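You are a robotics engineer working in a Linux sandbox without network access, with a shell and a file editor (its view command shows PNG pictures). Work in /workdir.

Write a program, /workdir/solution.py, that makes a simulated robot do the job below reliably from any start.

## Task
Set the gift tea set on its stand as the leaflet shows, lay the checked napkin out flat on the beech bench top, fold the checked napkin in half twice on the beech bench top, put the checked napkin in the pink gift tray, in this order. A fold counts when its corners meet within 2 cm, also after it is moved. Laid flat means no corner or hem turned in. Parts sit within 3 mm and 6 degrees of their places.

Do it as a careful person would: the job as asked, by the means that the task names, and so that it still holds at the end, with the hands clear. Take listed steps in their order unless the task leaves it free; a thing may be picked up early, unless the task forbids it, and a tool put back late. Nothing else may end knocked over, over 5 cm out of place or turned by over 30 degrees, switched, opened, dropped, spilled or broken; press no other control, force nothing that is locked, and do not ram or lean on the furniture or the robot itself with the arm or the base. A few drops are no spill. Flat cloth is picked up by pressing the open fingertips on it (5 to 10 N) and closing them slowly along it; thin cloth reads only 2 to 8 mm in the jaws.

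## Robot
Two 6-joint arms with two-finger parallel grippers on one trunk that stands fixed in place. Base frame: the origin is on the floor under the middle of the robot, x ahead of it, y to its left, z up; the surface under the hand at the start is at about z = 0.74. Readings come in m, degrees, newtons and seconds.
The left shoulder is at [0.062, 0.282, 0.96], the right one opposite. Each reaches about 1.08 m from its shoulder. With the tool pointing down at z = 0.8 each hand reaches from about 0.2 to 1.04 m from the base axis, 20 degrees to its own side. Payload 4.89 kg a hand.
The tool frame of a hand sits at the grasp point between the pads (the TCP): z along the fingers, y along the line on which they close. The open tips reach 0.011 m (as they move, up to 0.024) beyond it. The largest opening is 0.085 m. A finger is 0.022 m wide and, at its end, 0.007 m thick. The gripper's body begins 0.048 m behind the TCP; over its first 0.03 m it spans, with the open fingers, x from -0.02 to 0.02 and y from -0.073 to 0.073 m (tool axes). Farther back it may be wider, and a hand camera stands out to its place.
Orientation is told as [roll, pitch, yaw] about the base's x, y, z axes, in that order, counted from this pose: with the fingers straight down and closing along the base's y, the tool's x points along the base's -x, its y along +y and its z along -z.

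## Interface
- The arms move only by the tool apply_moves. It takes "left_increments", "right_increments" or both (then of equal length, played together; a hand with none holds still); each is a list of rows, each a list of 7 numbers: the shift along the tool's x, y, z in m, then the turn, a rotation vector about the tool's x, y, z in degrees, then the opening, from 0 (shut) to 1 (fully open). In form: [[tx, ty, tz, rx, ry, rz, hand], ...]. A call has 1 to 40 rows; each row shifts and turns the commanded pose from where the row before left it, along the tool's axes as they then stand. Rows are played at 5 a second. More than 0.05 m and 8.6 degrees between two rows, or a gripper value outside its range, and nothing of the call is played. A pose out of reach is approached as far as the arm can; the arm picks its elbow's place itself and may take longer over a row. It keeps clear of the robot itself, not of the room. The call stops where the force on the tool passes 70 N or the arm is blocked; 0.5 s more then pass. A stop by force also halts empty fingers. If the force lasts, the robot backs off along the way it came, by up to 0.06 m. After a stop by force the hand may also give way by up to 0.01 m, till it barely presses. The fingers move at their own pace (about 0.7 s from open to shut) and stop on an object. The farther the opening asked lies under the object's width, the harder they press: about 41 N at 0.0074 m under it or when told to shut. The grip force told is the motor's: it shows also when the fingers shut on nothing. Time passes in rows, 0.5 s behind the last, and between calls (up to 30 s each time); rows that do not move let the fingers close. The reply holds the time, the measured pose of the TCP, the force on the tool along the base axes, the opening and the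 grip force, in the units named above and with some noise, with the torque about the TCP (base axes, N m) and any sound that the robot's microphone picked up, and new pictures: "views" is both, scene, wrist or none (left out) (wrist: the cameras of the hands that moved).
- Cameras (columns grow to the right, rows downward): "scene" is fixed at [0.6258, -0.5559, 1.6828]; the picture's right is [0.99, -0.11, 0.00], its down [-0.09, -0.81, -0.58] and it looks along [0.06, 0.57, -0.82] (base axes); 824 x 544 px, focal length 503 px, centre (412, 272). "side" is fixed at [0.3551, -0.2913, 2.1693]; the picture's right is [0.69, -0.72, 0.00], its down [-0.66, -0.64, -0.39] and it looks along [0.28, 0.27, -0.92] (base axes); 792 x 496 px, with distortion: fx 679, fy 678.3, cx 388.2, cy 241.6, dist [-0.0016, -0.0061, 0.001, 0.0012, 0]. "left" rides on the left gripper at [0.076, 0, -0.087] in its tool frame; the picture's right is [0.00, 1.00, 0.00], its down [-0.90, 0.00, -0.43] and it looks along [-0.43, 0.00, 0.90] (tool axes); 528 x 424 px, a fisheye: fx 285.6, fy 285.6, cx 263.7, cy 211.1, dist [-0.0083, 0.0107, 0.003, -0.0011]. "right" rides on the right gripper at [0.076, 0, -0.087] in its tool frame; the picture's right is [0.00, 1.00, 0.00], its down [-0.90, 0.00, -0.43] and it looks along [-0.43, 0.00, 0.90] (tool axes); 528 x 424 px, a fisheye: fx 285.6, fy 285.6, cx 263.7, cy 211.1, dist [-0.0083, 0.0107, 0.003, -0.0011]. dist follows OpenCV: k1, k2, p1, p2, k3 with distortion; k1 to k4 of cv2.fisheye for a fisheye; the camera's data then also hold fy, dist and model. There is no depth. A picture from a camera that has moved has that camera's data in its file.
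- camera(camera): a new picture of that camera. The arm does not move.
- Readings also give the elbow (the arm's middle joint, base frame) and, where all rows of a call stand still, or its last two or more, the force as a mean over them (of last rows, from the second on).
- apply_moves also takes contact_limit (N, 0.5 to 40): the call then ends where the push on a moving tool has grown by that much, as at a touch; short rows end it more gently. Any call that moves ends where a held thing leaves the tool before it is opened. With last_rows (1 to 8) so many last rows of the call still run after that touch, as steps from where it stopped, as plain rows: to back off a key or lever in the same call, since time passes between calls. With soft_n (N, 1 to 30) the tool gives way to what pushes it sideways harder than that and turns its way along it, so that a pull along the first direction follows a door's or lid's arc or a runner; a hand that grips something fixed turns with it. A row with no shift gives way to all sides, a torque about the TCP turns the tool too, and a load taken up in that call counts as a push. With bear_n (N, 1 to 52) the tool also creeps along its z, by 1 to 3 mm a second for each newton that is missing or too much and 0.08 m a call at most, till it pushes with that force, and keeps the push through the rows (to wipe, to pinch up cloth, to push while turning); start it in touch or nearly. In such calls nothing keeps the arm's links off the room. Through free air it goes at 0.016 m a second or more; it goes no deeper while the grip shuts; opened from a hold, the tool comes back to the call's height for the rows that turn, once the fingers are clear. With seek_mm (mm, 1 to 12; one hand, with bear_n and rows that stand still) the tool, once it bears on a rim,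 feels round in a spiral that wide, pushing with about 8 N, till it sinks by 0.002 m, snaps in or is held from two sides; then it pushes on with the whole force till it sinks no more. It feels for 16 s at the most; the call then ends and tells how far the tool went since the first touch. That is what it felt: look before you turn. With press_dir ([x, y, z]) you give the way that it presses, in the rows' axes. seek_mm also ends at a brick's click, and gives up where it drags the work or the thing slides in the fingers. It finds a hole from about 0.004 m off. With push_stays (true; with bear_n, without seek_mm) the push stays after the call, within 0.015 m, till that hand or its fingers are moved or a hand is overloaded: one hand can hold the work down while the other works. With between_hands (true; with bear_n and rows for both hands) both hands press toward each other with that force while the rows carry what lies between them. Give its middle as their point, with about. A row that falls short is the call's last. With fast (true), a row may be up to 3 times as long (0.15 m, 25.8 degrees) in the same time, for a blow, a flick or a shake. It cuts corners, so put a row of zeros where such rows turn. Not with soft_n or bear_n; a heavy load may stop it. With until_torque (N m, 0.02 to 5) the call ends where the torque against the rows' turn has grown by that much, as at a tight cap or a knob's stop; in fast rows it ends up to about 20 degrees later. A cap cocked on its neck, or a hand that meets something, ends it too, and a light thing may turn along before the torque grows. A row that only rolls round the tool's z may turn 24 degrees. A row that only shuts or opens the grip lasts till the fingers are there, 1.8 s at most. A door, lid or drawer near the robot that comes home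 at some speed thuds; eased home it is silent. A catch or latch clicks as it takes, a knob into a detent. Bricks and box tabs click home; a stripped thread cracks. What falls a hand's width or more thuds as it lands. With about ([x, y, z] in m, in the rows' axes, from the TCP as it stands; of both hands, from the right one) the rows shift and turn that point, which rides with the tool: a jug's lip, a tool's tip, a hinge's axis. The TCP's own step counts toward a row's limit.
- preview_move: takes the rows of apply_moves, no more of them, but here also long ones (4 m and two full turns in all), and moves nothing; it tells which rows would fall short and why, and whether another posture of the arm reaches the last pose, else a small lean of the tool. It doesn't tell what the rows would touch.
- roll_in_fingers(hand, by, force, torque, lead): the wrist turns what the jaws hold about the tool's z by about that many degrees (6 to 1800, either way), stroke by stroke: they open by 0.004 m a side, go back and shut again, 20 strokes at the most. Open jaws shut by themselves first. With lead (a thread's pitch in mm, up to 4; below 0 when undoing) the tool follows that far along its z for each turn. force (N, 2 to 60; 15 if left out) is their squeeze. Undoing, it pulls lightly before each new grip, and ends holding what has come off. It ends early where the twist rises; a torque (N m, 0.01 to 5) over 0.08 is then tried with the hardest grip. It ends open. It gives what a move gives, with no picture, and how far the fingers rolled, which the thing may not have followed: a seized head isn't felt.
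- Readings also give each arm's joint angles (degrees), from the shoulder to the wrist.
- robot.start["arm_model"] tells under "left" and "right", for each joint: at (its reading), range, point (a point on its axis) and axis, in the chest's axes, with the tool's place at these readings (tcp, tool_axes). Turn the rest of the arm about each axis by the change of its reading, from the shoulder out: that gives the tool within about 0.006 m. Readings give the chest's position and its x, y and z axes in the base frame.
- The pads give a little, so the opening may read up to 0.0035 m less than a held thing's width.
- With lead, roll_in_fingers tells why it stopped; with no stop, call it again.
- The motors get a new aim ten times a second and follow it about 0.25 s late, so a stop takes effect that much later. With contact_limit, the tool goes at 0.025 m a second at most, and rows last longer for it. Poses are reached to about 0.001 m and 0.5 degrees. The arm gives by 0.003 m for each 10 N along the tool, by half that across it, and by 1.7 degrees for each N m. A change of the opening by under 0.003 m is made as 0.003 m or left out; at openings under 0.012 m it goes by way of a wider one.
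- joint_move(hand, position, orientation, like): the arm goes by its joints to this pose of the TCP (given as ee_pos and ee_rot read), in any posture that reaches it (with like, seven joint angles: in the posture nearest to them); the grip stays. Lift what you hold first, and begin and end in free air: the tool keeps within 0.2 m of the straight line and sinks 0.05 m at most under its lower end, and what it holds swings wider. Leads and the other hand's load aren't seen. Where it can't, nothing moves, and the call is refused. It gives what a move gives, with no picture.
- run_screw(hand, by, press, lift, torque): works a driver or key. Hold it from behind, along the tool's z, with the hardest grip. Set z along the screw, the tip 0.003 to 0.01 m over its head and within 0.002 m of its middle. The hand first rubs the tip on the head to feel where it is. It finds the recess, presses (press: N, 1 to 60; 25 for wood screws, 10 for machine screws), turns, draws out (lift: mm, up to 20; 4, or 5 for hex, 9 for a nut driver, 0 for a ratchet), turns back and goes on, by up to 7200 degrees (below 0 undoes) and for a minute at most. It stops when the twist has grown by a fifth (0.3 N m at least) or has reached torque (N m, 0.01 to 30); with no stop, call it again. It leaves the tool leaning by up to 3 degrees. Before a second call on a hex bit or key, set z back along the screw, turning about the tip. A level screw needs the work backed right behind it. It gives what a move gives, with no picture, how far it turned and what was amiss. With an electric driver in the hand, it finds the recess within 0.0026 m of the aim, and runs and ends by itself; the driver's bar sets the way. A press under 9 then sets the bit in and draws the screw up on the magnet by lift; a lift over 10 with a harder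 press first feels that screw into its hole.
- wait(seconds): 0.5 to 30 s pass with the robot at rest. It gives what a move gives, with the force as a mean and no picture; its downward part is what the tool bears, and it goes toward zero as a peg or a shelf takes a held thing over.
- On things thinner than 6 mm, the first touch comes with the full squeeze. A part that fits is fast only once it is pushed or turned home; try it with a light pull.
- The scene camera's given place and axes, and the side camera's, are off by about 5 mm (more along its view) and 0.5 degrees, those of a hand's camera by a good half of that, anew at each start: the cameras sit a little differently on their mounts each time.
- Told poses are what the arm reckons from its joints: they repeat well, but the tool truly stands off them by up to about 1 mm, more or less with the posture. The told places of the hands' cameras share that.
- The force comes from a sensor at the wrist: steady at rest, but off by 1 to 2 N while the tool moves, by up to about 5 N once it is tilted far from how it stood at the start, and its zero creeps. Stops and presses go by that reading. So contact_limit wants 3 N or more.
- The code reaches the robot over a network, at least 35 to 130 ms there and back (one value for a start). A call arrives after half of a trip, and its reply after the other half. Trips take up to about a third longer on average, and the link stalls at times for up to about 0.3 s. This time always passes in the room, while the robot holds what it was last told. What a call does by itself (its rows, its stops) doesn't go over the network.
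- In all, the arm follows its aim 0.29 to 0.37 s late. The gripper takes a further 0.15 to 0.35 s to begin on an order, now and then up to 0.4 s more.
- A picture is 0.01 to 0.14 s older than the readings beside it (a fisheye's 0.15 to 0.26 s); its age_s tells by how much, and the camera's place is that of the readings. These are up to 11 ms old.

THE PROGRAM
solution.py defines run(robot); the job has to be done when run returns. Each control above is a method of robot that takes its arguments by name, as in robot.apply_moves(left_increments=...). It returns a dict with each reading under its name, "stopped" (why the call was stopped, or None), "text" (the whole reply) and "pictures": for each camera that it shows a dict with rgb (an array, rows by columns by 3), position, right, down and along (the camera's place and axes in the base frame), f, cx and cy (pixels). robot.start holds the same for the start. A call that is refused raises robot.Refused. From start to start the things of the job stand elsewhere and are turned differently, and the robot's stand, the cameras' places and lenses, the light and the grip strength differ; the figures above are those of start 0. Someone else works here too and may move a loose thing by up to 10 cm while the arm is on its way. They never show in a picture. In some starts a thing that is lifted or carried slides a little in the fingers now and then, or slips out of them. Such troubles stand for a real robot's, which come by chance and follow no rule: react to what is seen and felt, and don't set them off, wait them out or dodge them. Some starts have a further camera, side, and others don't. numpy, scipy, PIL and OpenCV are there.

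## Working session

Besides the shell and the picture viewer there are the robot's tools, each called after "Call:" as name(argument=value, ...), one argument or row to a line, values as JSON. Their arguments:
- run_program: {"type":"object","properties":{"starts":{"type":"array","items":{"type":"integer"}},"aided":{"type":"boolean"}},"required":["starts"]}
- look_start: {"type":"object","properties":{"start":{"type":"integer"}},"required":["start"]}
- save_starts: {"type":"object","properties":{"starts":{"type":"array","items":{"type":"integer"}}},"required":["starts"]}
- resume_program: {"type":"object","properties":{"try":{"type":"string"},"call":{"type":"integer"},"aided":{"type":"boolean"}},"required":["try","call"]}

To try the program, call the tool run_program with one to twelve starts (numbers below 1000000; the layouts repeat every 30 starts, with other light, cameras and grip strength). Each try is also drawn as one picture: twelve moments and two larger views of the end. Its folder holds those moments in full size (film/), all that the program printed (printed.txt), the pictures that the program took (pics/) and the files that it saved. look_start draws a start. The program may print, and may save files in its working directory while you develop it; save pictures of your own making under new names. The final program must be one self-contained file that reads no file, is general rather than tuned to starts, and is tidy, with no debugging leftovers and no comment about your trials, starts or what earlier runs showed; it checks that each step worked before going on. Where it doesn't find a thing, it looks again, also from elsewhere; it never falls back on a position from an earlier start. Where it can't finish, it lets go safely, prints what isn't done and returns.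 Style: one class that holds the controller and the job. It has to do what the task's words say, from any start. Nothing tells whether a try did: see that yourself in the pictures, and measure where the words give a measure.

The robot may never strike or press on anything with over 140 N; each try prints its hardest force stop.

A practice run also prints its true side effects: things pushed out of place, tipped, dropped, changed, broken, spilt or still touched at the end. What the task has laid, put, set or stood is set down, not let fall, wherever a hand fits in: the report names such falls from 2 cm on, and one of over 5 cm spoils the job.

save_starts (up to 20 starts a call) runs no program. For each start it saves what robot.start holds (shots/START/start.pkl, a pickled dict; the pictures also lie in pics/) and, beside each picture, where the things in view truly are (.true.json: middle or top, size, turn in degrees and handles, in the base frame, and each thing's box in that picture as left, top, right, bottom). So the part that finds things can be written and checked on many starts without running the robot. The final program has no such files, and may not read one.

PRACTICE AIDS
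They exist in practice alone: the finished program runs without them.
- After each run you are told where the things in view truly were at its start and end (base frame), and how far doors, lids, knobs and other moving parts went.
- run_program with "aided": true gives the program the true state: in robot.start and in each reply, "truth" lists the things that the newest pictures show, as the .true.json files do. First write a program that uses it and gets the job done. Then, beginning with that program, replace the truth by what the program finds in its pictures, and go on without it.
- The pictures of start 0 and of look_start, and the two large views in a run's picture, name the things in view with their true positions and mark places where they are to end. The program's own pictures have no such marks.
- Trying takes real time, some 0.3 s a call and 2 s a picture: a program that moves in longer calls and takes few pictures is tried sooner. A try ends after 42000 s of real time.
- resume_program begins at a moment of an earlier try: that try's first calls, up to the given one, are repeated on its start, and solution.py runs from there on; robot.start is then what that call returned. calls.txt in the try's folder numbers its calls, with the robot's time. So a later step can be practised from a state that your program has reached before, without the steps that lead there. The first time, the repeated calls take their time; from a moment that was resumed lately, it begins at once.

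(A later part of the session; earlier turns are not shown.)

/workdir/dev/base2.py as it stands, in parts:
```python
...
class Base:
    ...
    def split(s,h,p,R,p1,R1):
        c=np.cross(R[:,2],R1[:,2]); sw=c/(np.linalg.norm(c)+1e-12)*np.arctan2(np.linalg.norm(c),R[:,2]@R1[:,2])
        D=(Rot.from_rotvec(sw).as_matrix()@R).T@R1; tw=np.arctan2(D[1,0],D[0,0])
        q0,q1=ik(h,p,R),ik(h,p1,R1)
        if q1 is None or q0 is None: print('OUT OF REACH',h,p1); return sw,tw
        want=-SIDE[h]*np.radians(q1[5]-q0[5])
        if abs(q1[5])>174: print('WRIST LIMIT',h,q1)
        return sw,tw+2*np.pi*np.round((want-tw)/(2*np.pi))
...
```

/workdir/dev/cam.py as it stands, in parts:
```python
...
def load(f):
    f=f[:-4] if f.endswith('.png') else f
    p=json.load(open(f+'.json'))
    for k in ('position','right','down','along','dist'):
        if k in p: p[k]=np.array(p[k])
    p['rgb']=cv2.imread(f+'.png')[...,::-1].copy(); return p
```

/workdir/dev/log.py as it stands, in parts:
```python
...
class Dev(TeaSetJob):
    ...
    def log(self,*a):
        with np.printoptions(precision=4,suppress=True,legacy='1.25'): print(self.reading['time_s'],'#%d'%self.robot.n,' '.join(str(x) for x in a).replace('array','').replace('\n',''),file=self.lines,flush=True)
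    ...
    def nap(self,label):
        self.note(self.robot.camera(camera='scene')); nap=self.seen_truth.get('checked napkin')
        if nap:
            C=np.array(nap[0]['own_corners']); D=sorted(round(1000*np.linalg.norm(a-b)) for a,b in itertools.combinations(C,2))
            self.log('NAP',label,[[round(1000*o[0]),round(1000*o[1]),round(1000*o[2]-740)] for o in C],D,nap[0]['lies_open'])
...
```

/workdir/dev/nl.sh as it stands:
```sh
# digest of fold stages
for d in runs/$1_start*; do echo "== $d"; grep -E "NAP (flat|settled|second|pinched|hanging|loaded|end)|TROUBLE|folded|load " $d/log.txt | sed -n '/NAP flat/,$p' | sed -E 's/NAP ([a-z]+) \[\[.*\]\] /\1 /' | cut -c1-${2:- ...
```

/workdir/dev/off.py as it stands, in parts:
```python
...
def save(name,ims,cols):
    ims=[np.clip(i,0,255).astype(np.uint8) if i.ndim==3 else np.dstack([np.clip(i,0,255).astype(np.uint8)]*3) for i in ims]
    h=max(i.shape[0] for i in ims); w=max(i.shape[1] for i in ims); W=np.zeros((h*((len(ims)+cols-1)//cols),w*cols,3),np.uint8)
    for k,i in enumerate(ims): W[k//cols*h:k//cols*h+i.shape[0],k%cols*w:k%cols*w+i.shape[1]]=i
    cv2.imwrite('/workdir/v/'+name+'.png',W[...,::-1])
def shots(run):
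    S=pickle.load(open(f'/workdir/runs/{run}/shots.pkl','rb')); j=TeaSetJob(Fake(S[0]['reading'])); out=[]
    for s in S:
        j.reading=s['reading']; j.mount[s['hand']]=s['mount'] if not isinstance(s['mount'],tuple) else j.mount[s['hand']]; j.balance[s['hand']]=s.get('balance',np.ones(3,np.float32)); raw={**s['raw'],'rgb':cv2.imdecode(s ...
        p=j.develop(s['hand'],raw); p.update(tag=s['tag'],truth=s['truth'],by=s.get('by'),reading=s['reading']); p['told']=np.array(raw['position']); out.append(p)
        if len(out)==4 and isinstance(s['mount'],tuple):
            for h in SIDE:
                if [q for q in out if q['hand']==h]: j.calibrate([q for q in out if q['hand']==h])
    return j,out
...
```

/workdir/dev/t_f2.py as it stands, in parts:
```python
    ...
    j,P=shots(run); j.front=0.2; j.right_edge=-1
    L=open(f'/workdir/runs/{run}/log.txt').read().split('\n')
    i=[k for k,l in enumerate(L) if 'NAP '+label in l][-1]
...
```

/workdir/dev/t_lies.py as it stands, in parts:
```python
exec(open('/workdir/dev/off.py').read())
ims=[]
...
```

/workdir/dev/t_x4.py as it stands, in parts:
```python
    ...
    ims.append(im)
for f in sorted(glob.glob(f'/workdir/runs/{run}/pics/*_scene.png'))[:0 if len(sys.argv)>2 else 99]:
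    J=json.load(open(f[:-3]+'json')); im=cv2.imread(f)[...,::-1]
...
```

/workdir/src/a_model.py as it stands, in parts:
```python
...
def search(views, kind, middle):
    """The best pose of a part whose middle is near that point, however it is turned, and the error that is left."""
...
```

View /workdir/v/sc.png

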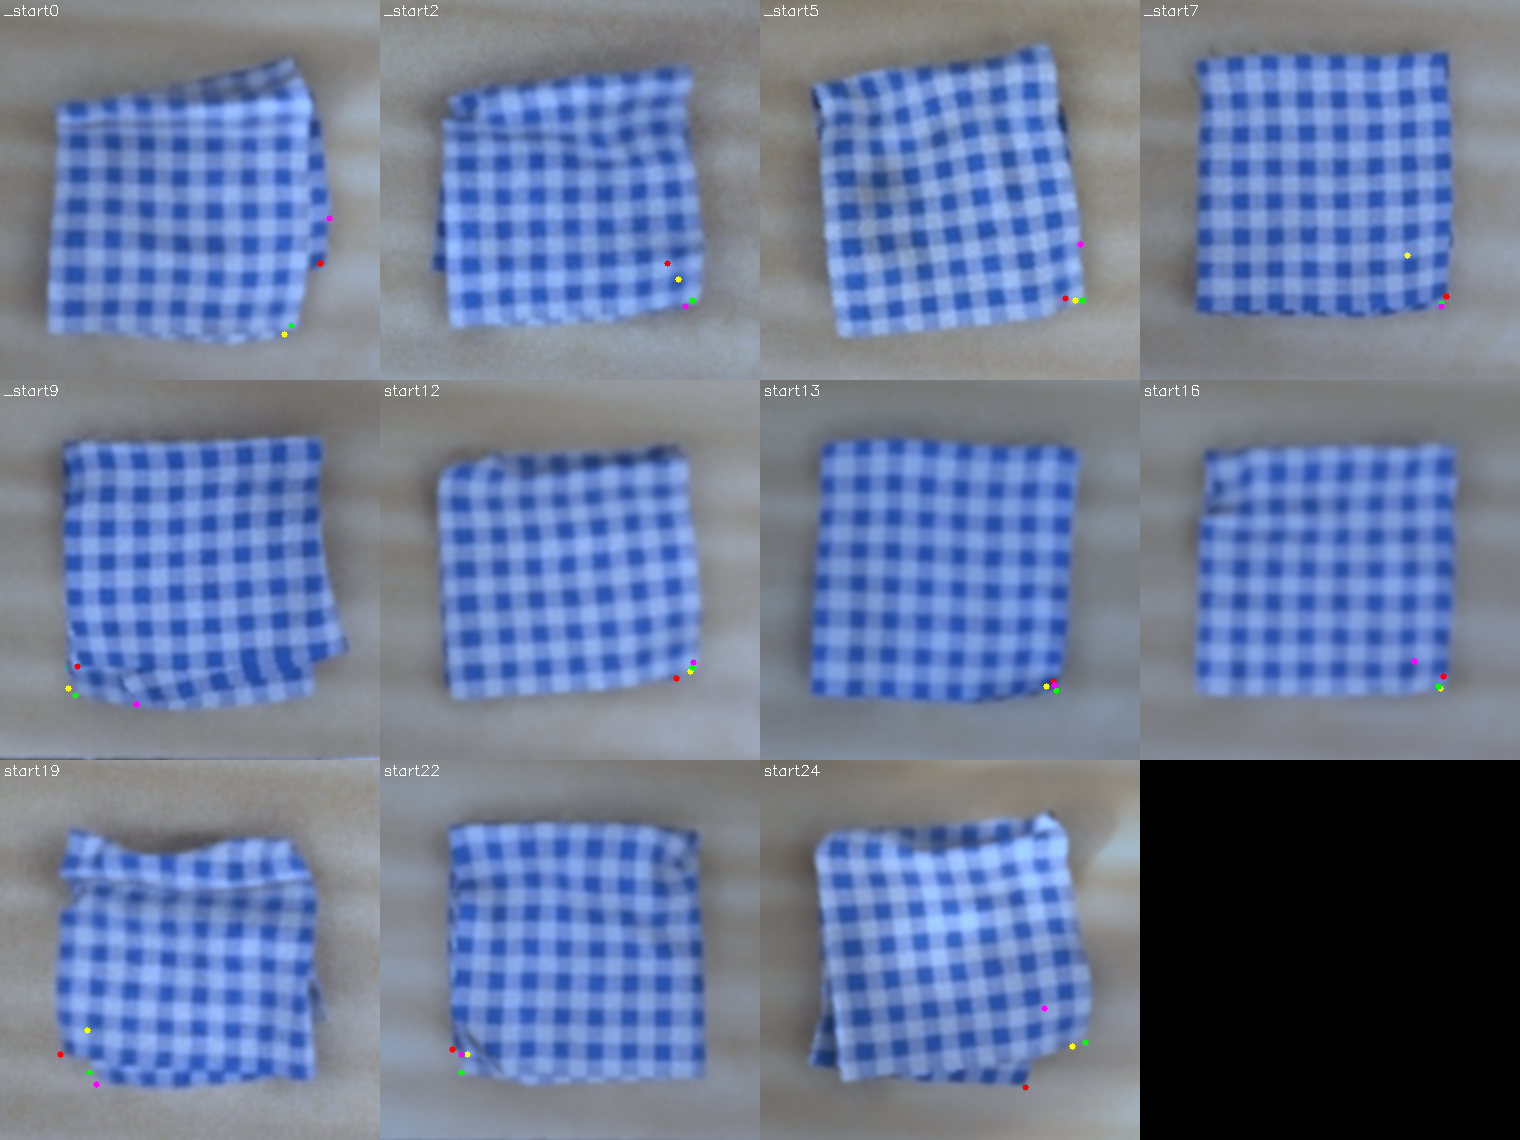

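```bash
cd /workdir && grep -n "def " dev/f_cloth_arcfold.txt | tail -12; sed -n '/def fold_arc/,$p' dev/f_cloth_arcfold.txt | cut -c1-200 | head -120; ls runs | cut -c1-3 | uniq -c | tr '\n' ' '
```

```text
341:    def settle_corners(self, shape, which):
347:    def corner_of(points, i):
350:    def lay_out(self, attempts=16):
382:    def make_room(self):
390:    def fold_arc(self, hand, spot, axes, target, end):
398:    def landing_ways(self, hand, target, outer):
406:    def plan_fold(self, points, edge):
432:    def halved(points, edge):
439:    def choose_folds(self, points):
450:    def fold(self, points, edges):
464:    def fetch_tray(self, points):
475:    def load_tray(self, points, spine):
    def fold_arc(self, hand, spot, axes, target, end):
        """Poses that carry a pinched corner over in an arc; the part in the fingers unrolls onto the target."""
        a, b = spot["tip"] + GATHER * spot["inward"], target["tip"] + self.LANDING * target["inward"]
        arc = np.radians(np.linspace(0, 180, 9)[1:])
        turned = between(hand, self.pinch_poses(spot, axes)[2], self.touching(b, end), np.minimum(arc / 2.7, 1))
        return [self.touching(level(a + (b - a) * (1 - np.cos(t)) / 2, BENCH + 0.008 + 0.32 * np.linalg.norm(b - a) * np.sin(t)), pose[1])
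                for t, pose in zip(arc, turned)]

    def landing_ways(self, hand, target, outer):
        """Costs and poses of a hand that leans out over the target corner with that finger (1 or -1) below."""
        out, point = -target["inward"], level(target["tip"] + self.LANDING * target["inward"], BENCH + 0.008)
        ways = [(2 * (45 - lean) + abs(tilt), self.touching(point, turn(out, tilt) @ tool(outer * np.cross(UP, out), out, lean)))
                for lean in (45, 32, 20) for tilt in (0, 15, -15, 30, -30)]
        return [(cost, pose) for cost, pose in ways
                if all(reach(hand, *station[hand]) and self.clear(station) for station in [{hand: pose}, *self.release({hand: pose})])]

    def plan_fold(self, points, edge):
        """Cost, grips and stations that carry the corners of that edge over onto the opposite ones; or None."""
        moves = [(self.corner_of(points, a), self.corner_of(points, b % 4)) for a, b in ((edge, edge + 3), ((edge + 1) % 4, edge + 2))]
        plans = []
        for order, fingers in itertools.product((moves, moves[::-1]), itertools.product((1, -1), repeat=2)):
            starts, ends = [], []
            for hand, (spot, target), finger in zip(SIDE, order, fingers):
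                starts.append([(angle(axes[:, 2], -UP), self.pinch_poses(spot, axes)[1])
                               for axes in self.pinch_ways(hand, spot, (0, 15, -15, 30, -30)) if finger * axes[:, 1] @ spot["inward"] > 0])
                ends.append(self.landing_ways(hand, target, finger))
            pairs = [sorted(((a[0] + b[0], {"left": a[1], "right": b[1]}) for a, b in itertools.product(*ways)), key=lambda pair: pair[0])
                     for ways in (starts, ends)]
            pairs = [(pair for pair in pairs[0] if self.free(pair[1])),
                     (pair for pair in pairs[1] if all(map(self.free, [pair[1], *self.release(pair[1])])))]
            pairs = [list(itertools.islice(ways, 5)) for ways in pairs]
            plans += [(a[0] + b[0], order, a[1], b[1]) for a, b in itertools.product(*pairs)]
        for cost, order, start, end in sorted(plans, key=lambda plan: plan[0]):
            grips = {hand: (spot, start[hand][1]) for hand, (spot, _) in zip(SIDE, order)}
            arcs = [self.fold_arc(hand, *grips[hand], target, end[hand][1]) for hand, (_, target) in zip(SIDE, order)]
            stations = [dict(zip(SIDE, pair)) for pair in zip(*arcs)]
            if (all(abs(turns(hand, start[hand], end[hand])[1]) < 150 for hand in SIDE)
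                    and self.carriable([start, *stations, *self.release(stations[-1]), stations[3]])):
                return cost, grips, stations
        return None

    @staticmethod
    def halved(points, edge):
        """The corners after a fold of that edge."""
        points = points.copy()
        for a, b in ((edge, edge + 3), ((edge + 1) % 4, edge + 2)):
            points[a] = (points[a] + points[b % 4]) / 2
        return points

    def choose_folds(self, points):
        """The edge to fold first so that the arms have it easiest with both folds, or None."""
        costs = {}
        for edge in range(4):
            first = self.plan_fold(points, edge)
            seconds = [self.plan_fold(self.halved(points, edge), (edge + k) % 4) for k in (1, 3)] if first else []
            if any(seconds):
                costs[edge] = first[0] + min(second[0] for second in seconds if second)
        self.log('costs',costs)
        return min(costs, key=costs.get, default=None)

    def fold(self, points, edges):
        """Folds the handiest of these edges onto the opposite one and returns it."""
        plans = [(plan, edge) for edge in edges for plan in [self.plan_fold(points, edge)] if plan]
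        if not plans:
            raise Trouble("the arms do not reach for the fold")
        (_, grips, stations), edge = min(plans, key=lambda entry: entry[0][0])
        self.pinch(grips, exact=True)
        self.follow(stations, 0.02)
        self.let_go(stations[-1], stations[3])
        self.napkin = self.halved(points, edge).mean(0)
        return edge

    LANDING = 0.032

    def fetch_tray(self, points):
        """Slides the tray as near to its own place as the napkin with these corners lets it."""
        border = np.linspace(points, np.roll(points, 1, 0), 12).reshape(-1, 3)
        aside = np.array([self.tray_home[0][0], self.right_edge + 0.125, BENCH])
        middles = np.vstack([np.linspace(self.tray_home[0], aside, 6)[1:], np.linspace(aside, self.tray[0], 20)])
        for place in [self.tray_home] + [(middle, 0.0) for middle in middles]:
            way = zip(np.linspace(self.tray[0], place[0], 15), np.linspace(self.tray[1], place[1], 15))
            if all(box_gap(border, station, TRAY).min() > 0.03 for station in way):
                self.slide_tray(*place)
                break

    def load_tray(self, points, spine):
        """Lifts the folded napkin by the middle of that edge and lays it into the tray, open edge first."""
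        middle = (points[spine] + points[(spine + 1) % 4]) / 2
        inward = unit(np.cross(UP, points[(spine + 1) % 4] - points[spine]))
        depth = 2 * (points.mean(0) - middle) @ inward
        spot, length, plans = {"tip": middle, "inward": inward}, depth - GATHER, []
        for axes, quarter in itertools.product(self.pinch_ways("right", spot, (0,)), range(4)):
            ahead = heading(self.tray[1] + 90 * quarter)
            end = tool(np.sign(axes[:, 0] @ np.cross(UP, inward)) * np.cross(UP, ahead))
            start, goal = middle + GATHER * inward, self.tray[0] + (GATHER - depth / 2) * ahead
            stations = [self.touching(level(start + d * length * inward, BENCH + z * length), axes)
                        for d, z in ((0, 0.15), (0.15, 0.55), (0.45, 0.9), (0.7, 1.7))]
            stations += [self.touching(level(goal + d * length * ahead, BENCH + 0.008 + z * length), end)
                         for d, z in ((0.95, 1.7), (0.95, 1.05), (0.6, 0.7), (0.3, 0.3), (0.1, 0.05), (0, 0))]
            stations = [{"right": pose} for pose in stations]
            if self.carriable(stations):
                plans.append((angle(inward, ahead), axes, ahead, stations))
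        if not plans:
            raise Trouble("the arm does not reach from the napkin to the tray")
        _, axes, ahead, stations = min(plans, key=lambda plan: plan[0])
        self.park("left")
        self.pinch({"right": (spot, axes)})
        self.follow(stations, 0.02)
        p = self.pose("right")[0] - 0.02 * ahead
        self.go("right", self.to(p, opening=0.04 / JAWS, rows=4), self.to(rows=3), self.to(p + 0.06 * UP, rows=4))
        self.napkin = self.tray[0]
      1 003       1 004       1 005       1 006       2 007       2 008       1 009       1 010       1 011       4 012       1 013       1 014       1 015       1 016       1 017       1 018       1 019       1 020      10 021       6 022       1 023       1 024       1 025       4 026       6 027       8 028       1 029       1 030       1 031       1 032       1 033       1 034       1 035       1 036       1 037       1 038       8 039       1 040       4 041      10 042      10 043       9 044      12 045      12 046 
```

```bash
cd /workdir && for d in runs/0[0-3]*; do if [ -f $d/log.txt ] && grep -q -E "NAP|second" $d/log.txt; then echo "$d $(grep -c . $d/log.txt) $(grep -o -E 'NAP [a-z0-9]+' $d/log.txt | cut -d' ' -f2 | tr '\n' ' ' | cut -c1-100)"; fi; done | cut -c1-150 | tail -50; cat dev/x3.py dev/x4.py | cut -c1-220
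```

```text
runs/022_start11 84 
runs/022_start24 146 
runs/022_start25 61 
runs/022_start7 49 
runs/027_start0 47 flat released 
runs/027_start19 62 flat released settled 
runs/027_start24 53 flat released 
runs/027_start7 37 flat 
runs/028_start0 51 flat released settled 
runs/028_start11 91 flat released settled released settled loaded end 
runs/028_start19 78 
runs/028_start22 58 flat released settled released settled 
runs/028_start24 45 flat released settled 
runs/028_start25 80 flat released settled released settled loaded end 
runs/028_start7 95 flat released settled 
runs/028_start8 85 flat released settled released settled 
runs/030_start22 11 start pinched hanging laid released 
runs/031_start22 12 start pinched hanging half laid released 
runs/032_start22 18 start pinched hanging half laid released 
runs/033_start22 10 released 
runs/035_start22 20 shut at st st at st st released 
runs/036_start22 10 shut st st released 
runs/037_start22 9 shut st st released 
runs/038_start22 10 shut st st released 
runs/039_start0 94 flat released released 
runs/039_start13 84 
runs/039_start19 84 flat released released 
runs/039_start2 90 flat released released flat released 
runs/039_start24 89 flat released 
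runs/039_start25 73 flat released released loaded 
runs/039_start28 140 flat released released flat released released loaded 
runs/039_start7 67 flat released released loaded 
class Dev(Dev):
    def follow(j,st,step):
        TeaSetJob.follow(j,st,step); j.nap('st %s'%([j.width(h) for h in SIDE]))
    def gather(j,shifts,rows):
        V=VARIANTS
        for g,n in V.get('stages',[]): j.move({h:[j.to(rows=4),j.to(opening=g,rows=n)] for h in shifts},bear_n=V.get('force',7))
        j.move({h:[j.to(rows=V.get('wait',4)),j.to(opening=0.12,rows=V.get('rows',7)),j.to(opening=0)] for h in shifts},bear_n=V.get('force',7))
        j.nap('shut %s'%[j.width(h) for h in SIDE])
        j.move({h:[j.to(j.pose(h)[0]+0.015*UP,rows=2)] for h in shifts}); j.log('pinched',[j.width(h) for h in SIDE])
    def plan_fold(j,P,edges,insets): return TeaSetJob.plan_fold(j,P,edges,VARIANTS.get('insets',insets))
    def lies_at(j,*a): return True
    def shoot(j,h):
        if sys._getframe(1).f_code.co_name!='fold': return super().shoot(h)
def main(j):
    global RIDGE
    RIDGE=VARIANTS.get('ridge',RIDGE)
    j.tag='cloth'; P=j.see_folded(heading(-90),(NAPKIN,NAPKIN/2))
    P=j.fold(P,False)
class Dev(Dev):
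    def rel(j,label,ahead,origin=None):
        j.note(j.robot.camera(camera='scene')); nap=j.seen_truth.get('checked napkin')
        if not nap: return
        n=nap[0]; C=np.array(n['own_corners']); s=np.cross(UP,ahead)
        if origin is None: origin=np.mean([j.pose(h)[0]+TIP*j.pose(h)[1][:,2] for h in SIDE],0)
        f=lambda C:' '.join('(%d,%d,%d)'%(1000*(o-origin)@ahead,1000*(o-origin)@s,1000*o[2]-740) for o in C)
        D=sorted(round(1000*np.linalg.norm(a-b)) for a,b in itertools.combinations(C,2))
        j.log('NAP',label,f(C),[d for d in D if d<100],'top',round(1000*n['top_z']-740),[round(j.width(h)*1000,1) for h in SIDE])
    def iron(j,station,ahead,flap,drag):
        op=0.066/JAWS
        def at(p,A,d,z): return j.touching(level(p+TIP*A[:,2]+(d+0.033)*ahead,BENCH+z),A,op)
        j.move({h:[j.to(*at(p,A,0,0.012),op,5),j.to(rows=2),j.to(*at(p,A,flap-0.008,0.009),rows=4)] for h,(p,A) in station.items()})
        j.move({h:[j.to(rows=4),j.to(j.pose(h)[0]+drag*ahead,rows=5)] for h in station},bear_n=5)
        j.move({h:[j.to(j.pose(h)[0]+0.07*UP,rows=5)] for h in station})
    def fold(j,points,first):
        global RIDGE
        V=VARIANTS[1-first]; RIDGE=V.get('ridge',0.07)
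        down,stations,ahead=j.plan_fold(points,*(((0,1),V.get('insets',(0.028,0.028))) if first else ((0,),V.get('insets',(0.02,0.042)))))
        j.travel({h:(p+0.03*UP,A) for h,(p,A) in down.items()},RIDGE/JAWS,BENCH+0.07)
        j.move({h:[j.to(p,rows=3)] for h,(p,_) in down.items()},0.03); j.rel('--down',ahead)
        j.move({h:[j.to(rows=4),j.to(opening=0.12,rows=V.get('rows',6)),j.to(opening=0)] for h in SIDE},bear_n=V.get('force',7)); j.rel('shut',ahead)
        j.follow(stations[:4],0.02); j.move({h:[j.to(rows=3)] for h in SIDE}); j.rel('hang',ahead)
        j.follow(stations[4:],0.015); j.rel('laid',ahead); o=np.mean([j.pose(h)[0]+TIP*j.pose(h)[1][:,2] for h in SIDE],0)
        if V.get('iron'): j.iron(stations[-1],ahead,RIDGE/2,V['iron'])
        else: j.leave(stations[-1],ahead)
        j.rel('left',ahead,o); j.napkin=o
        sh=j.quadrangle(j.see_napkin()); k=np.argmax((sh["points"]+np.roll(sh["points"],-1,0))@ahead)
        j.log('NAP sides',np.roll(sh['sides'],-k).round(3),'lack',np.roll(sh['lack'],-k).round(3),'bay %.3f'%sh['bay'])
        return np.roll(sh['points'],-k,0)
def main(j):
    j.tag='cloth'; P=j.quadrangle(j.see_napkin())['points']
    P=j.fold(P,True); P=j.fold(P,False)
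```

```bash
cd /workdir && for s in 11 22 25 8 0 24 7; do echo == $s; grep -E "NAP|pinched|TROUBLE|Traceback" runs/028_start$s/log.txt | sed -n '/NAP flat/,$p' | cut -c1-190; done; for r in 029_start22 033_start22 034_start22; do echo == $r; grep -v shot runs/$r*/log.txt | cut -c1-200; done; ls runs/028_start11 runs/029*
```

```text
== 11
328.3 #137 NAP flat [[780, -148, 1], [499, -144, 1], [489, 133, 11], [780, 129, 8]] [277, 277, 281, 291, 392, 405] 0.97
356.6 #143 pinched {'left': (0.0019, 10.5), 'right': (0.0016, 39.9)}
365.7 #146 NAP released 3 [[486, -149, 11], [507, -146, 1], [487, 135, 4], [482, 130, 2]] [7, 23, 277, 279, 282, 284] 0.51
399.2 #159 NAP settled [[481, -131, 7], [503, -128, 1], [464, 152, 3], [455, 149, 1]] [10, 23, 281, 281, 283, 284] 0.52
423.7 #167 pinched {'left': (0.0019, 8.6), 'right': (0.0016, 39.8)}
432.6 #170 NAP released 0 [[484, -126, 7], [506, -122, 1], [538, 5, 18], [507, -121, 17]] [16, 23, 26, 130, 132, 142] 0.26
469.8 #184 NAP settled [[512, -149, 2], [534, -144, 1], [552, -31, 13], [525, -167, 6]] [23, 23, 25, 115, 125, 139] 0.26
506.7 #201 pinched {'right': (0.0029, 40.0)}
518.6 #204 NAP loaded [[729, -286, 5], [760, -288, 5], [780, -217, 13], [736, -340, 13]] [31, 55, 58, 74, 86, 131] 0.22
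548.1 #218 NAP end [[541, -185, 5], [565, -202, 5], [620, -151, 13], [518, -235, 14]] [29, 56, 58, 75, 86, 132] 0.22
== 22
222.9 #98 NAP flat [[628, -1, 5], [623, -284, 5], [335, -276, 1], [348, 9, 8]] [280, 283, 285, 288, 402, 402] 1.0
250.7 #104 pinched {'left': (0.0023, 4.1), 'right': (0.002, 4.9)}
260.1 #107 NAP released 1 [[628, 1, 4], [624, -3, 12], [360, 10, 17], [346, -2, 10]] [10, 20, 264, 268, 278, 282] 0.51
289.0 #119 NAP settled [[628, 0, 1], [633, 5, 1], [348, 12, 4], [346, -2, 6]] [7, 14, 280, 282, 285, 287] 0.51
312.9 #128 pinched {'left': (0.002, 3.1), 'right': (0.0023, 4.2)}
322.2 #131 NAP released 0 [[622, 1, 2], [625, 7, 2], [639, 3, 6], [507, -65, 33]] [7, 15, 18, 136, 142, 151] 0.26
355.4 #144 NAP settled [[635, -19, 2], [636, -15, 1], [659, -20, 5], [531, -76, 13]] [4, 24, 24, 119, 122, 140] 0.26
384.0 #156 Traceback (most recent call last):  File "solution.py", line 1185, in run    try: main(j)         ~~~~^^^  File "solution.py", line 1202, in main    j.load_tray(P,e); j.nap('loade
== 25
287.2 #120 NAP flat [[733, 116, 3], [736, -166, 1], [452, -174, 5], [453, 105, 12]] [279, 280, 282, 284, 392, 404] 0.99
315.4 #126 pinched {'left': (0.0024, 4.5), 'right': (0.0016, 7.0)}
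324.5 #129 NAP released 2 [[733, 115, 2], [719, 102, 13], [451, 108, 1], [452, 100, 10]] [12, 22, 267, 268, 282, 282] 0.5
353.2 #141 NAP settled [[733, 114, 2], [734, 117, 8], [453, 111, 1], [452, 100, 6]] [7, 12, 280, 281, 281, 283] 0.49
376.9 #150 pinched {'left': (0.0024, 9.4), 'right': (0.0019, 37.5)}
386.1 #153 NAP released 1 [[730, 117, 1], [729, 117, 14], [723, 99, 24], [744, 76, 4]] [13, 21, 30, 37, 43, 45] 0.24
414.9 #165 NAP settled [[779, 98, 2], [775, 101, 13], [777, 83, 24], [787, 61, 1]] [12, 21, 27, 33, 38, 43] 0.24
463.1 #183 pinched {'right': (0.0032, 8.9)}
474.2 #186 NAP loaded [[646, -115, 5], [665, -129, 6], [671, -110, 15], [664, -119, 6]] [10, 15, 18, 22, 24, 27] 0.25
499.1 #200 NAP end [[654, -48, 5], [671, -65, 6], [679, -47, 15], [671, -54, 6]] [11, 14, 18, 22, 24, 27] 0.26
== 8
386.0 #177 NAP flat [[442, -202, 1], [446, 72, 1], [725, 85, 6], [728, -199, 6]] [274, 279, 284, 286, 391, 403] 0.97
414.0 #183 pinched {'left': (0.0023, 5.6), 'right': (0.0023, 3.3)}
423.1 #186 NAP released 2 [[445, 90, 18], [443, 76, 5], [727, 82, 5], [716, 81, 12]] [13, 19, 271, 273, 282, 284] 0.5
452.3 #198 NAP settled [[438, 94, 6], [444, 78, 1], [725, 79, 2], [726, 91, 1]] [12, 18, 281, 282, 287, 288] 0.49
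475.9 #207 pinched {'left': (0.0021, 2.7), 'right': (0.0021, 11.6)}
485.3 #210 NAP released 1 [[724, 82, 2], [579, -27, 1], [719, 80, 2], [721, 88, 1]] [5, 7, 8, 176, 181, 183] 0.27
513.9 #222 NAP settled [[744, 61, 2], [608, -54, 3], [739, 57, 1], [741, 65, 1]] [5, 6, 8, 172, 178, 178] 0.26
546.5 #234 Traceback (most recent call last):  File "solution.py", line 1185, in run    try: main(j)         ~~~~^^^  File "solution.py", line 1202, in main    j.load_tray(P,e); j.nap('loade
== 0
262.3 #115 NAP flat [[791, 88, 1], [797, -188, 9], [517, -210, 1], [509, 71, 9]] [276, 281, 281, 283, 387, 405] 0.98
289.7 #121 pinched {'left': (0.0021, 4.3), 'right': (0.0024, 4.5)}
298.7 #124 NAP released 3 [[511, 74, 10], [519, -203, 8], [515, -212, 1], [512, 71, 5]] [6, 12, 274, 277, 283, 286] 0.5
331.7 #137 NAP settled [[514, 73, 6], [514, -206, 1], [516, -209, 1], [514, 68, 2]] [4, 6, 274, 277, 279, 282] 0.5
334.9 #139 Traceback (most recent call last):  File "solution.py", line 1185, in run    try: main(j)         ~~~~^^^  File "solution.py", line 1194, in main    e=j.fold(P,edges); j.nap('rele
== 24
222.2 #94 NAP flat [[762, 117, 1], [783, -164, 13], [498, -189, 11], [481, 87, 2]] [277, 282, 283, 286, 393, 404] 0.99
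250.7 #100 pinched {'left': (0.002, 4.0), 'right': (0.0017, 4.2)}
260.0 #103 NAP released 3 [[485, 93, 16], [502, -188, 11], [501, -190, 9], [486, 88, 1]] [3, 16, 277, 279, 282, 284] 0.51
294.3 #116 NAP settled [[483, 94, 4], [501, -187, 5], [504, -187, 1], [484, 90, 1]] [5, 5, 278, 278, 282, 282] 0.5
297.6 #118 Traceback (most recent call last):  File "solution.py", line 1185, in run    try: main(j)         ~~~~^^^  File "solution.py", line 1194, in main    e=j.fold(P,edges); j.nap('rele
== 7
546.6 #235 NAP flat [[506, -170, 2], [784, -145, 9], [776, 130, 1], [492, 116, 1]] [275, 279, 284, 286, 392, 404] 0.97
575.2 #241 pinched {'left': (0.0017, 22.8), 'right': (0.002, 7.1)}
584.3 #244 NAP released 3 [[509, -165, 1], [512, -159, 13], [488, 106, 13], [498, 121, 1]] [14, 22, 266, 272, 281, 286] 0.48
617.6 #257 NAP settled [[497, -164, 1], [489, -165, 2], [478, 112, 11], [492, 117, 1]] [8, 18, 277, 277, 281, 282] 0.49
621.0 #259 Traceback (most recent call last):  File "solution.py", line 1185, in run    try: main(j)         ~~~~^^^  File "solution.py", line 1194, in main    e=j.fold(P,edges); j.nap('rele
== 029_start22
302.0 #125 TRIAL right -0.006 0.036 0 7 1.0
306.4 #127 TIPS before [(2, 10, 1, 4), (3, 19, -10, 6)] [0.0848, 0.0413]
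309.7 #130 TIPS pressed [(2, 12, 3, 9), (3, 18, -9, 5)] [0.0848, 0.0416]
311.2 #132 TIPS closing [(2, 13, 4, 7), (3, 15, -8, 2)] [0.0848, 0.0264]
317.5 #134 TIPS closing [(2, 33, 12, 11), (3, 32, -9, 0)] [0.0848, 0.002]
319.1 #136 TIPS lifted [(2, 53, 13, 48), (3, 52, -10, 38)] [0.0848, 0.002]
325.8 #138 TRIAL left -0.006 0.036 6 7 1.0
330.2 #140 TIPS before [(0, 20, -12, 2), (1, 14, -11, 2)] [0.0416, 0.034]
333.5 #143 TIPS pressed [(0, 20, -11, 1), (1, 13, -12, 5)] [0.0422, 0.034]
335.0 #145 TIPS closing [(0, 19, -12, 1), (1, 13, -12, 8)] [0.0277, 0.034]
336.7 #147 TIPS closing [(0, 28, -13, 0), (1, 30, -12, 6)] [0.0017, 0.034]
338.2 #149 TIPS lifted [(0, 19, -12, 5), (1, 51, -12, 42)] [0.0017, 0.034]
== 033_start22
297.9 #124 folded {'points': ([[ 0.3411,  0.0185,  0.742 ],       [ 0.3383, -0.1309,  0.742 ],       [ 0.6321, -0.1388,  0.742 ],       [ 0.6423,  0.0068,  0.742 ]]), 'lack': ([0.0105, 0.0026, 0.0026,
301.8 #127 wrong 118
314.6 #130 pinched {'left': 0.0026, 'right': 0.0026}
326.4 #134 NAP released [[434, -96, 1], [437, -87, 1], [425, -86, 2], [411, -112, 8]] [9, 12, 13, 29, 30, 37] 0.28
333.6 #137 folded {'points': ([[ 0.5667, -0.073 ,  0.742 ],       [ 0.3994, -0.0794,  0.742 ],       [ 0.4303, -0.2344,  0.742 ],       [ 0.5781, -0.2148,  0.742 ]]), 'lack': ([0.0003, 0.0273, 0.0003,
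333.6 #137 Traceback (most recent call last):  File "solution.py", line 1195, in run    try: main(j)         ~~~~^^^  File "solution.py", line 1199, in main    j.tag='cloth'; P=j.see_folded(heading(-9
== 034_start22
297.9 #124 folded {'points': ([[ 0.341 ,  0.0185,  0.742 ],       [ 0.3384, -0.1309,  0.742 ],       [ 0.6321, -0.1388,  0.742 ],       [ 0.6423,  0.0068,  0.742 ]]), 'lack': ([0.0105, 0.0026, 0.0026,
runs/028_start11:
calls.txt
film
film.png
log.txt
pics
printed.txt
shots.pkl
solution.py
states.pkl

runs/029_start22:
calls.txt
film
film.png
log.txt
pics
printed.txt
shots.pkl
solution.py
states.pkl
```

```bash
cd /workdir && for r in 045 046; do for d in runs/${r}_start*; do grep -E "NAP (settled|second|pinched|hanging)|pinched \{" $d/log.txt | awk '/NAP settled/{n=NR} {a[NR]=$0} END{if(n)for(i=n;i<=NR&&i<=n+4;i++)print a[i]}' | sed -E 's/^[0-9.]+ #[0-9]+ //; s/NAP ([a-z]+) \[\[.*\]\] /\1 /; s/ 0\.[0-9]+$//; s/.left.: //; s/.right.: //' | tr '\n' ' ' | sed "s|^|${d#runs/} |" | cut -c1-230; echo; done; done | grep . ; ls runs/046_start0/pics | tail -22 | tr '\n' ' '
```

```text
045_start0 settled [10, 11, 269, 273, 278, 282] pinched {0.0027, 0.0027} hanging [7, 13, 15, 18, 22, 29] second [7, 8, 12, 30, 32, 38] pinched {0.0024} 
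045_start12 settled [3, 4, 279, 282, 282, 284] pinched {0.0029, 0.0032} hanging [6, 7, 19, 21, 23, 24] second [1, 7, 8, 13, 19, 20] pinched {0.0036} 
045_start13 settled [6, 10, 279, 281, 282, 284] pinched {0.002, 0.002} pinched {0.002} pinched {0.0023} pinched {0.0023} 
045_start16 settled [3, 11, 276, 278, 279, 281] pinched {0.0029, 0.0036} hanging [4, 18, 19, 21, 34, 38] second [4, 9, 12, 21, 25, 28] pinched {0.0019} 
045_start19 settled [4, 8, 278, 278, 282, 282] pinched {0.0028, 0.0028} hanging [17, 21, 32, 32, 35, 40] second [6, 26, 29, 54, 54, 56] 
045_start2 settled [3, 8, 273, 276, 278, 281] pinched {0.0028, 0.0028} hanging [10, 16, 20, 23, 28, 29] second [6, 10, 11, 15, 16, 17] pinched {0.0028} 
045_start22 settled [1, 8, 272, 273, 279, 280] pinched {0.0033, 0.0036} hanging [5, 8, 10, 23, 28, 32] second [7, 8, 9, 11, 12, 16] pinched {0.0023} 
045_start24 settled [4, 13, 277, 278, 278, 279] pinched {0.0026, 0.0099} hanging [11, 13, 21, 21, 26, 33] second [6, 7, 10, 13, 16, 18] 
045_start28 settled [7, 11, 272, 277, 279, 284] pinched {0.0028, 0.0032} hanging [9, 9, 21, 28, 30, 37] second [4, 6, 15, 16, 19, 20] pinched {0.0028} 
045_start7 settled [9, 23, 272, 273, 278, 279] pinched {0.0036, 0.0033} hanging [19, 26, 33, 43, 45, 61] second [8, 21, 25, 41, 52, 53] pinched {0.0026} 
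045_start9 settled [3, 5, 275, 278, 279, 282] pinched {0.0028, 0.0028} hanging [6, 12, 12, 16, 16, 21] second [4, 6, 10, 12, 16, 17] pinched {0.002} 
046_start0 settled [1, 4, 277, 278, 278, 279] pinched {0.0027, 0.0024} pinched [2, 6, 218, 218, 220, 220] hanging [16, 25, 41, 47, 54, 57] second [7, 27, 40, 46, 66, 72] 
046_start12 settled [3, 4, 276, 277, 278, 279] pinched {0.0032, 0.0032} pinched [0, 3, 205, 205, 207, 207] hanging [10, 17, 17, 21, 29, 31] second [2, 5, 6, 11, 13, 14] 
046_start13 settled [5, 8, 273, 273, 276, 276] pinched {0.0027, 0.0035} pinched [6, 7, 215, 216, 216, 216] hanging [6, 10, 16, 17, 25, 26] second [6, 6, 9, 9, 15, 15] 
046_start16 settled [5, 21, 263, 266, 278, 281] pinched {0.0029, 0.0032} pinched [6, 20, 207, 208, 220, 221] hanging [15, 19, 21, 22, 28, 40] second [7, 12, 14, 19, 21, 24] 
046_start19 settled [1, 2, 279, 279, 281, 281] pinched {0.0032, 0.0032} pinched [2, 12, 195, 197, 205, 207] hanging [11, 13, 18, 34, 38, 38] second [8, 20, 21, 24, 27, 31] 
046_start2 settled [5, 9, 275, 278, 280, 283] pinched {0.0028, 0.0032} pinched [2, 13, 197, 199, 207, 209] hanging [2, 10, 11, 25, 31, 31] second [11, 13, 17, 21, 27, 29] 
046_start22 settled [6, 14, 276, 276, 279, 279] pinched {0.0026, 0.0079} pinched [6, 16, 209, 211, 214, 216] hanging [8, 17, 18, 18, 24, 35] second [6, 10, 14, 15, 16, 18] 
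046_start24 settled [9, 11, 270, 272, 281, 283] pinched {0.0023, 0.0036} pinched [3, 8, 202, 204, 205, 207] hanging [15, 20, 27, 40, 41, 55] second [8, 27, 31, 36, 44, 47] 
046_start5 settled [3, 9, 276, 279, 281, 284] pinched {0.0022, 0.003} pinched [5, 5, 199, 203, 204, 208] hanging [3, 9, 10, 11, 12, 16] second [4, 6, 10, 32, 32, 32] 
046_start7 settled [9, 15, 271, 277, 277, 283] pinched {0.0033, 0.004} pinched [6, 14, 206, 208, 212, 214] hanging [8, 11, 15, 20, 30, 30] second [6, 7, 10, 34, 34, 37] 
046_start9 settled [7, 23, 273, 276, 278, 281] pinched {0.0104, 0.0032} pinched [6, 19, 213, 216, 217, 220] hanging [20, 21, 32, 46, 46, 49] second [12, 14, 18, 36, 40, 41] 
186_right.json 186_right.png 188_right.json 188_right.png 197_right.json 197_right.png 199_left.json 199_left.png 200_right.json 200_right.png 205_scene.json 205_scene.png 208_scene.json 208_scene.png 211_left.json 211_left.png 214_right.json 214_right.png 223_right.json 223_right.png 225_scene.json 225_scene.png 
```

```bash
cd /workdir && cat > dev/t_scene.py <<'EOF'
# crops of the scene pictures taken by nap(): usage t_scene.py LABELS(comma) RUN...
exec(open('/workdir/dev/off.py').read())
import re
ims=[]; labels=sys.argv[1].split(',')
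for run in sys.argv[2:]:
    L=[l for l in open(f'/workdir/runs/{run}/log.txt').read().split('\n') if ' NAP ' in l]
    F=sorted(glob.glob(f'/workdir/runs/{run}/pics/*_scene.png'),key=lambda f:int(f.split('/')[-1].split('_')[0]))[-len(L):]
    for lab in labels:
        i=[k for k,l in enumerate(L) if 'NAP '+lab in l][0 if lab in('pinched',) else -1]
        C=np.array(eval(re.search(r'\[\[.*\]\]',L[i]).group(0)))/1000+[0,0,0.74]; c=json.load(open(F[i][:-3]+'json'))
        A=np.array([c['right'],c['down'],c['along']]); pr=lambda p:(lambda q:q[:2]/q[2]*c['f']+[c['cx'],c['cy']])(A@(p-c['position']))
        m=C.mean(0)+([-0.06,0,0] if lab=='pinched' else [0,0,0.04]); u=pr(m); im=cv2.imread(F[i])[...,::-1]; r=62; s=4
        im=cv2.resize(cv2.getRectSubPix(np.ascontiguousarray(im),(2*r,2*r),(float(u[0]),float(u[1]))),None,fx=s,fy=s,interpolation=cv2.INTER_CUBIC)
        for k,o in enumerate(C): cv2.circle(im,tuple(((pr(o)-u+r)*s).astype(int).tolist()),3,[(255,0,0),(255,255,0),(0,255,0),(255,0,255)][k],-1)
        cv2.putText(im,run[-7:]+' '+lab,(3,15),0,0.5,(255,255,255)); ims.append(im)
save('sc',ims,3)
EOF
python3 dev/t_scene.py pinched,hanging,second 046_start0 046_start24 046_start13
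```

```text
(no output)
```

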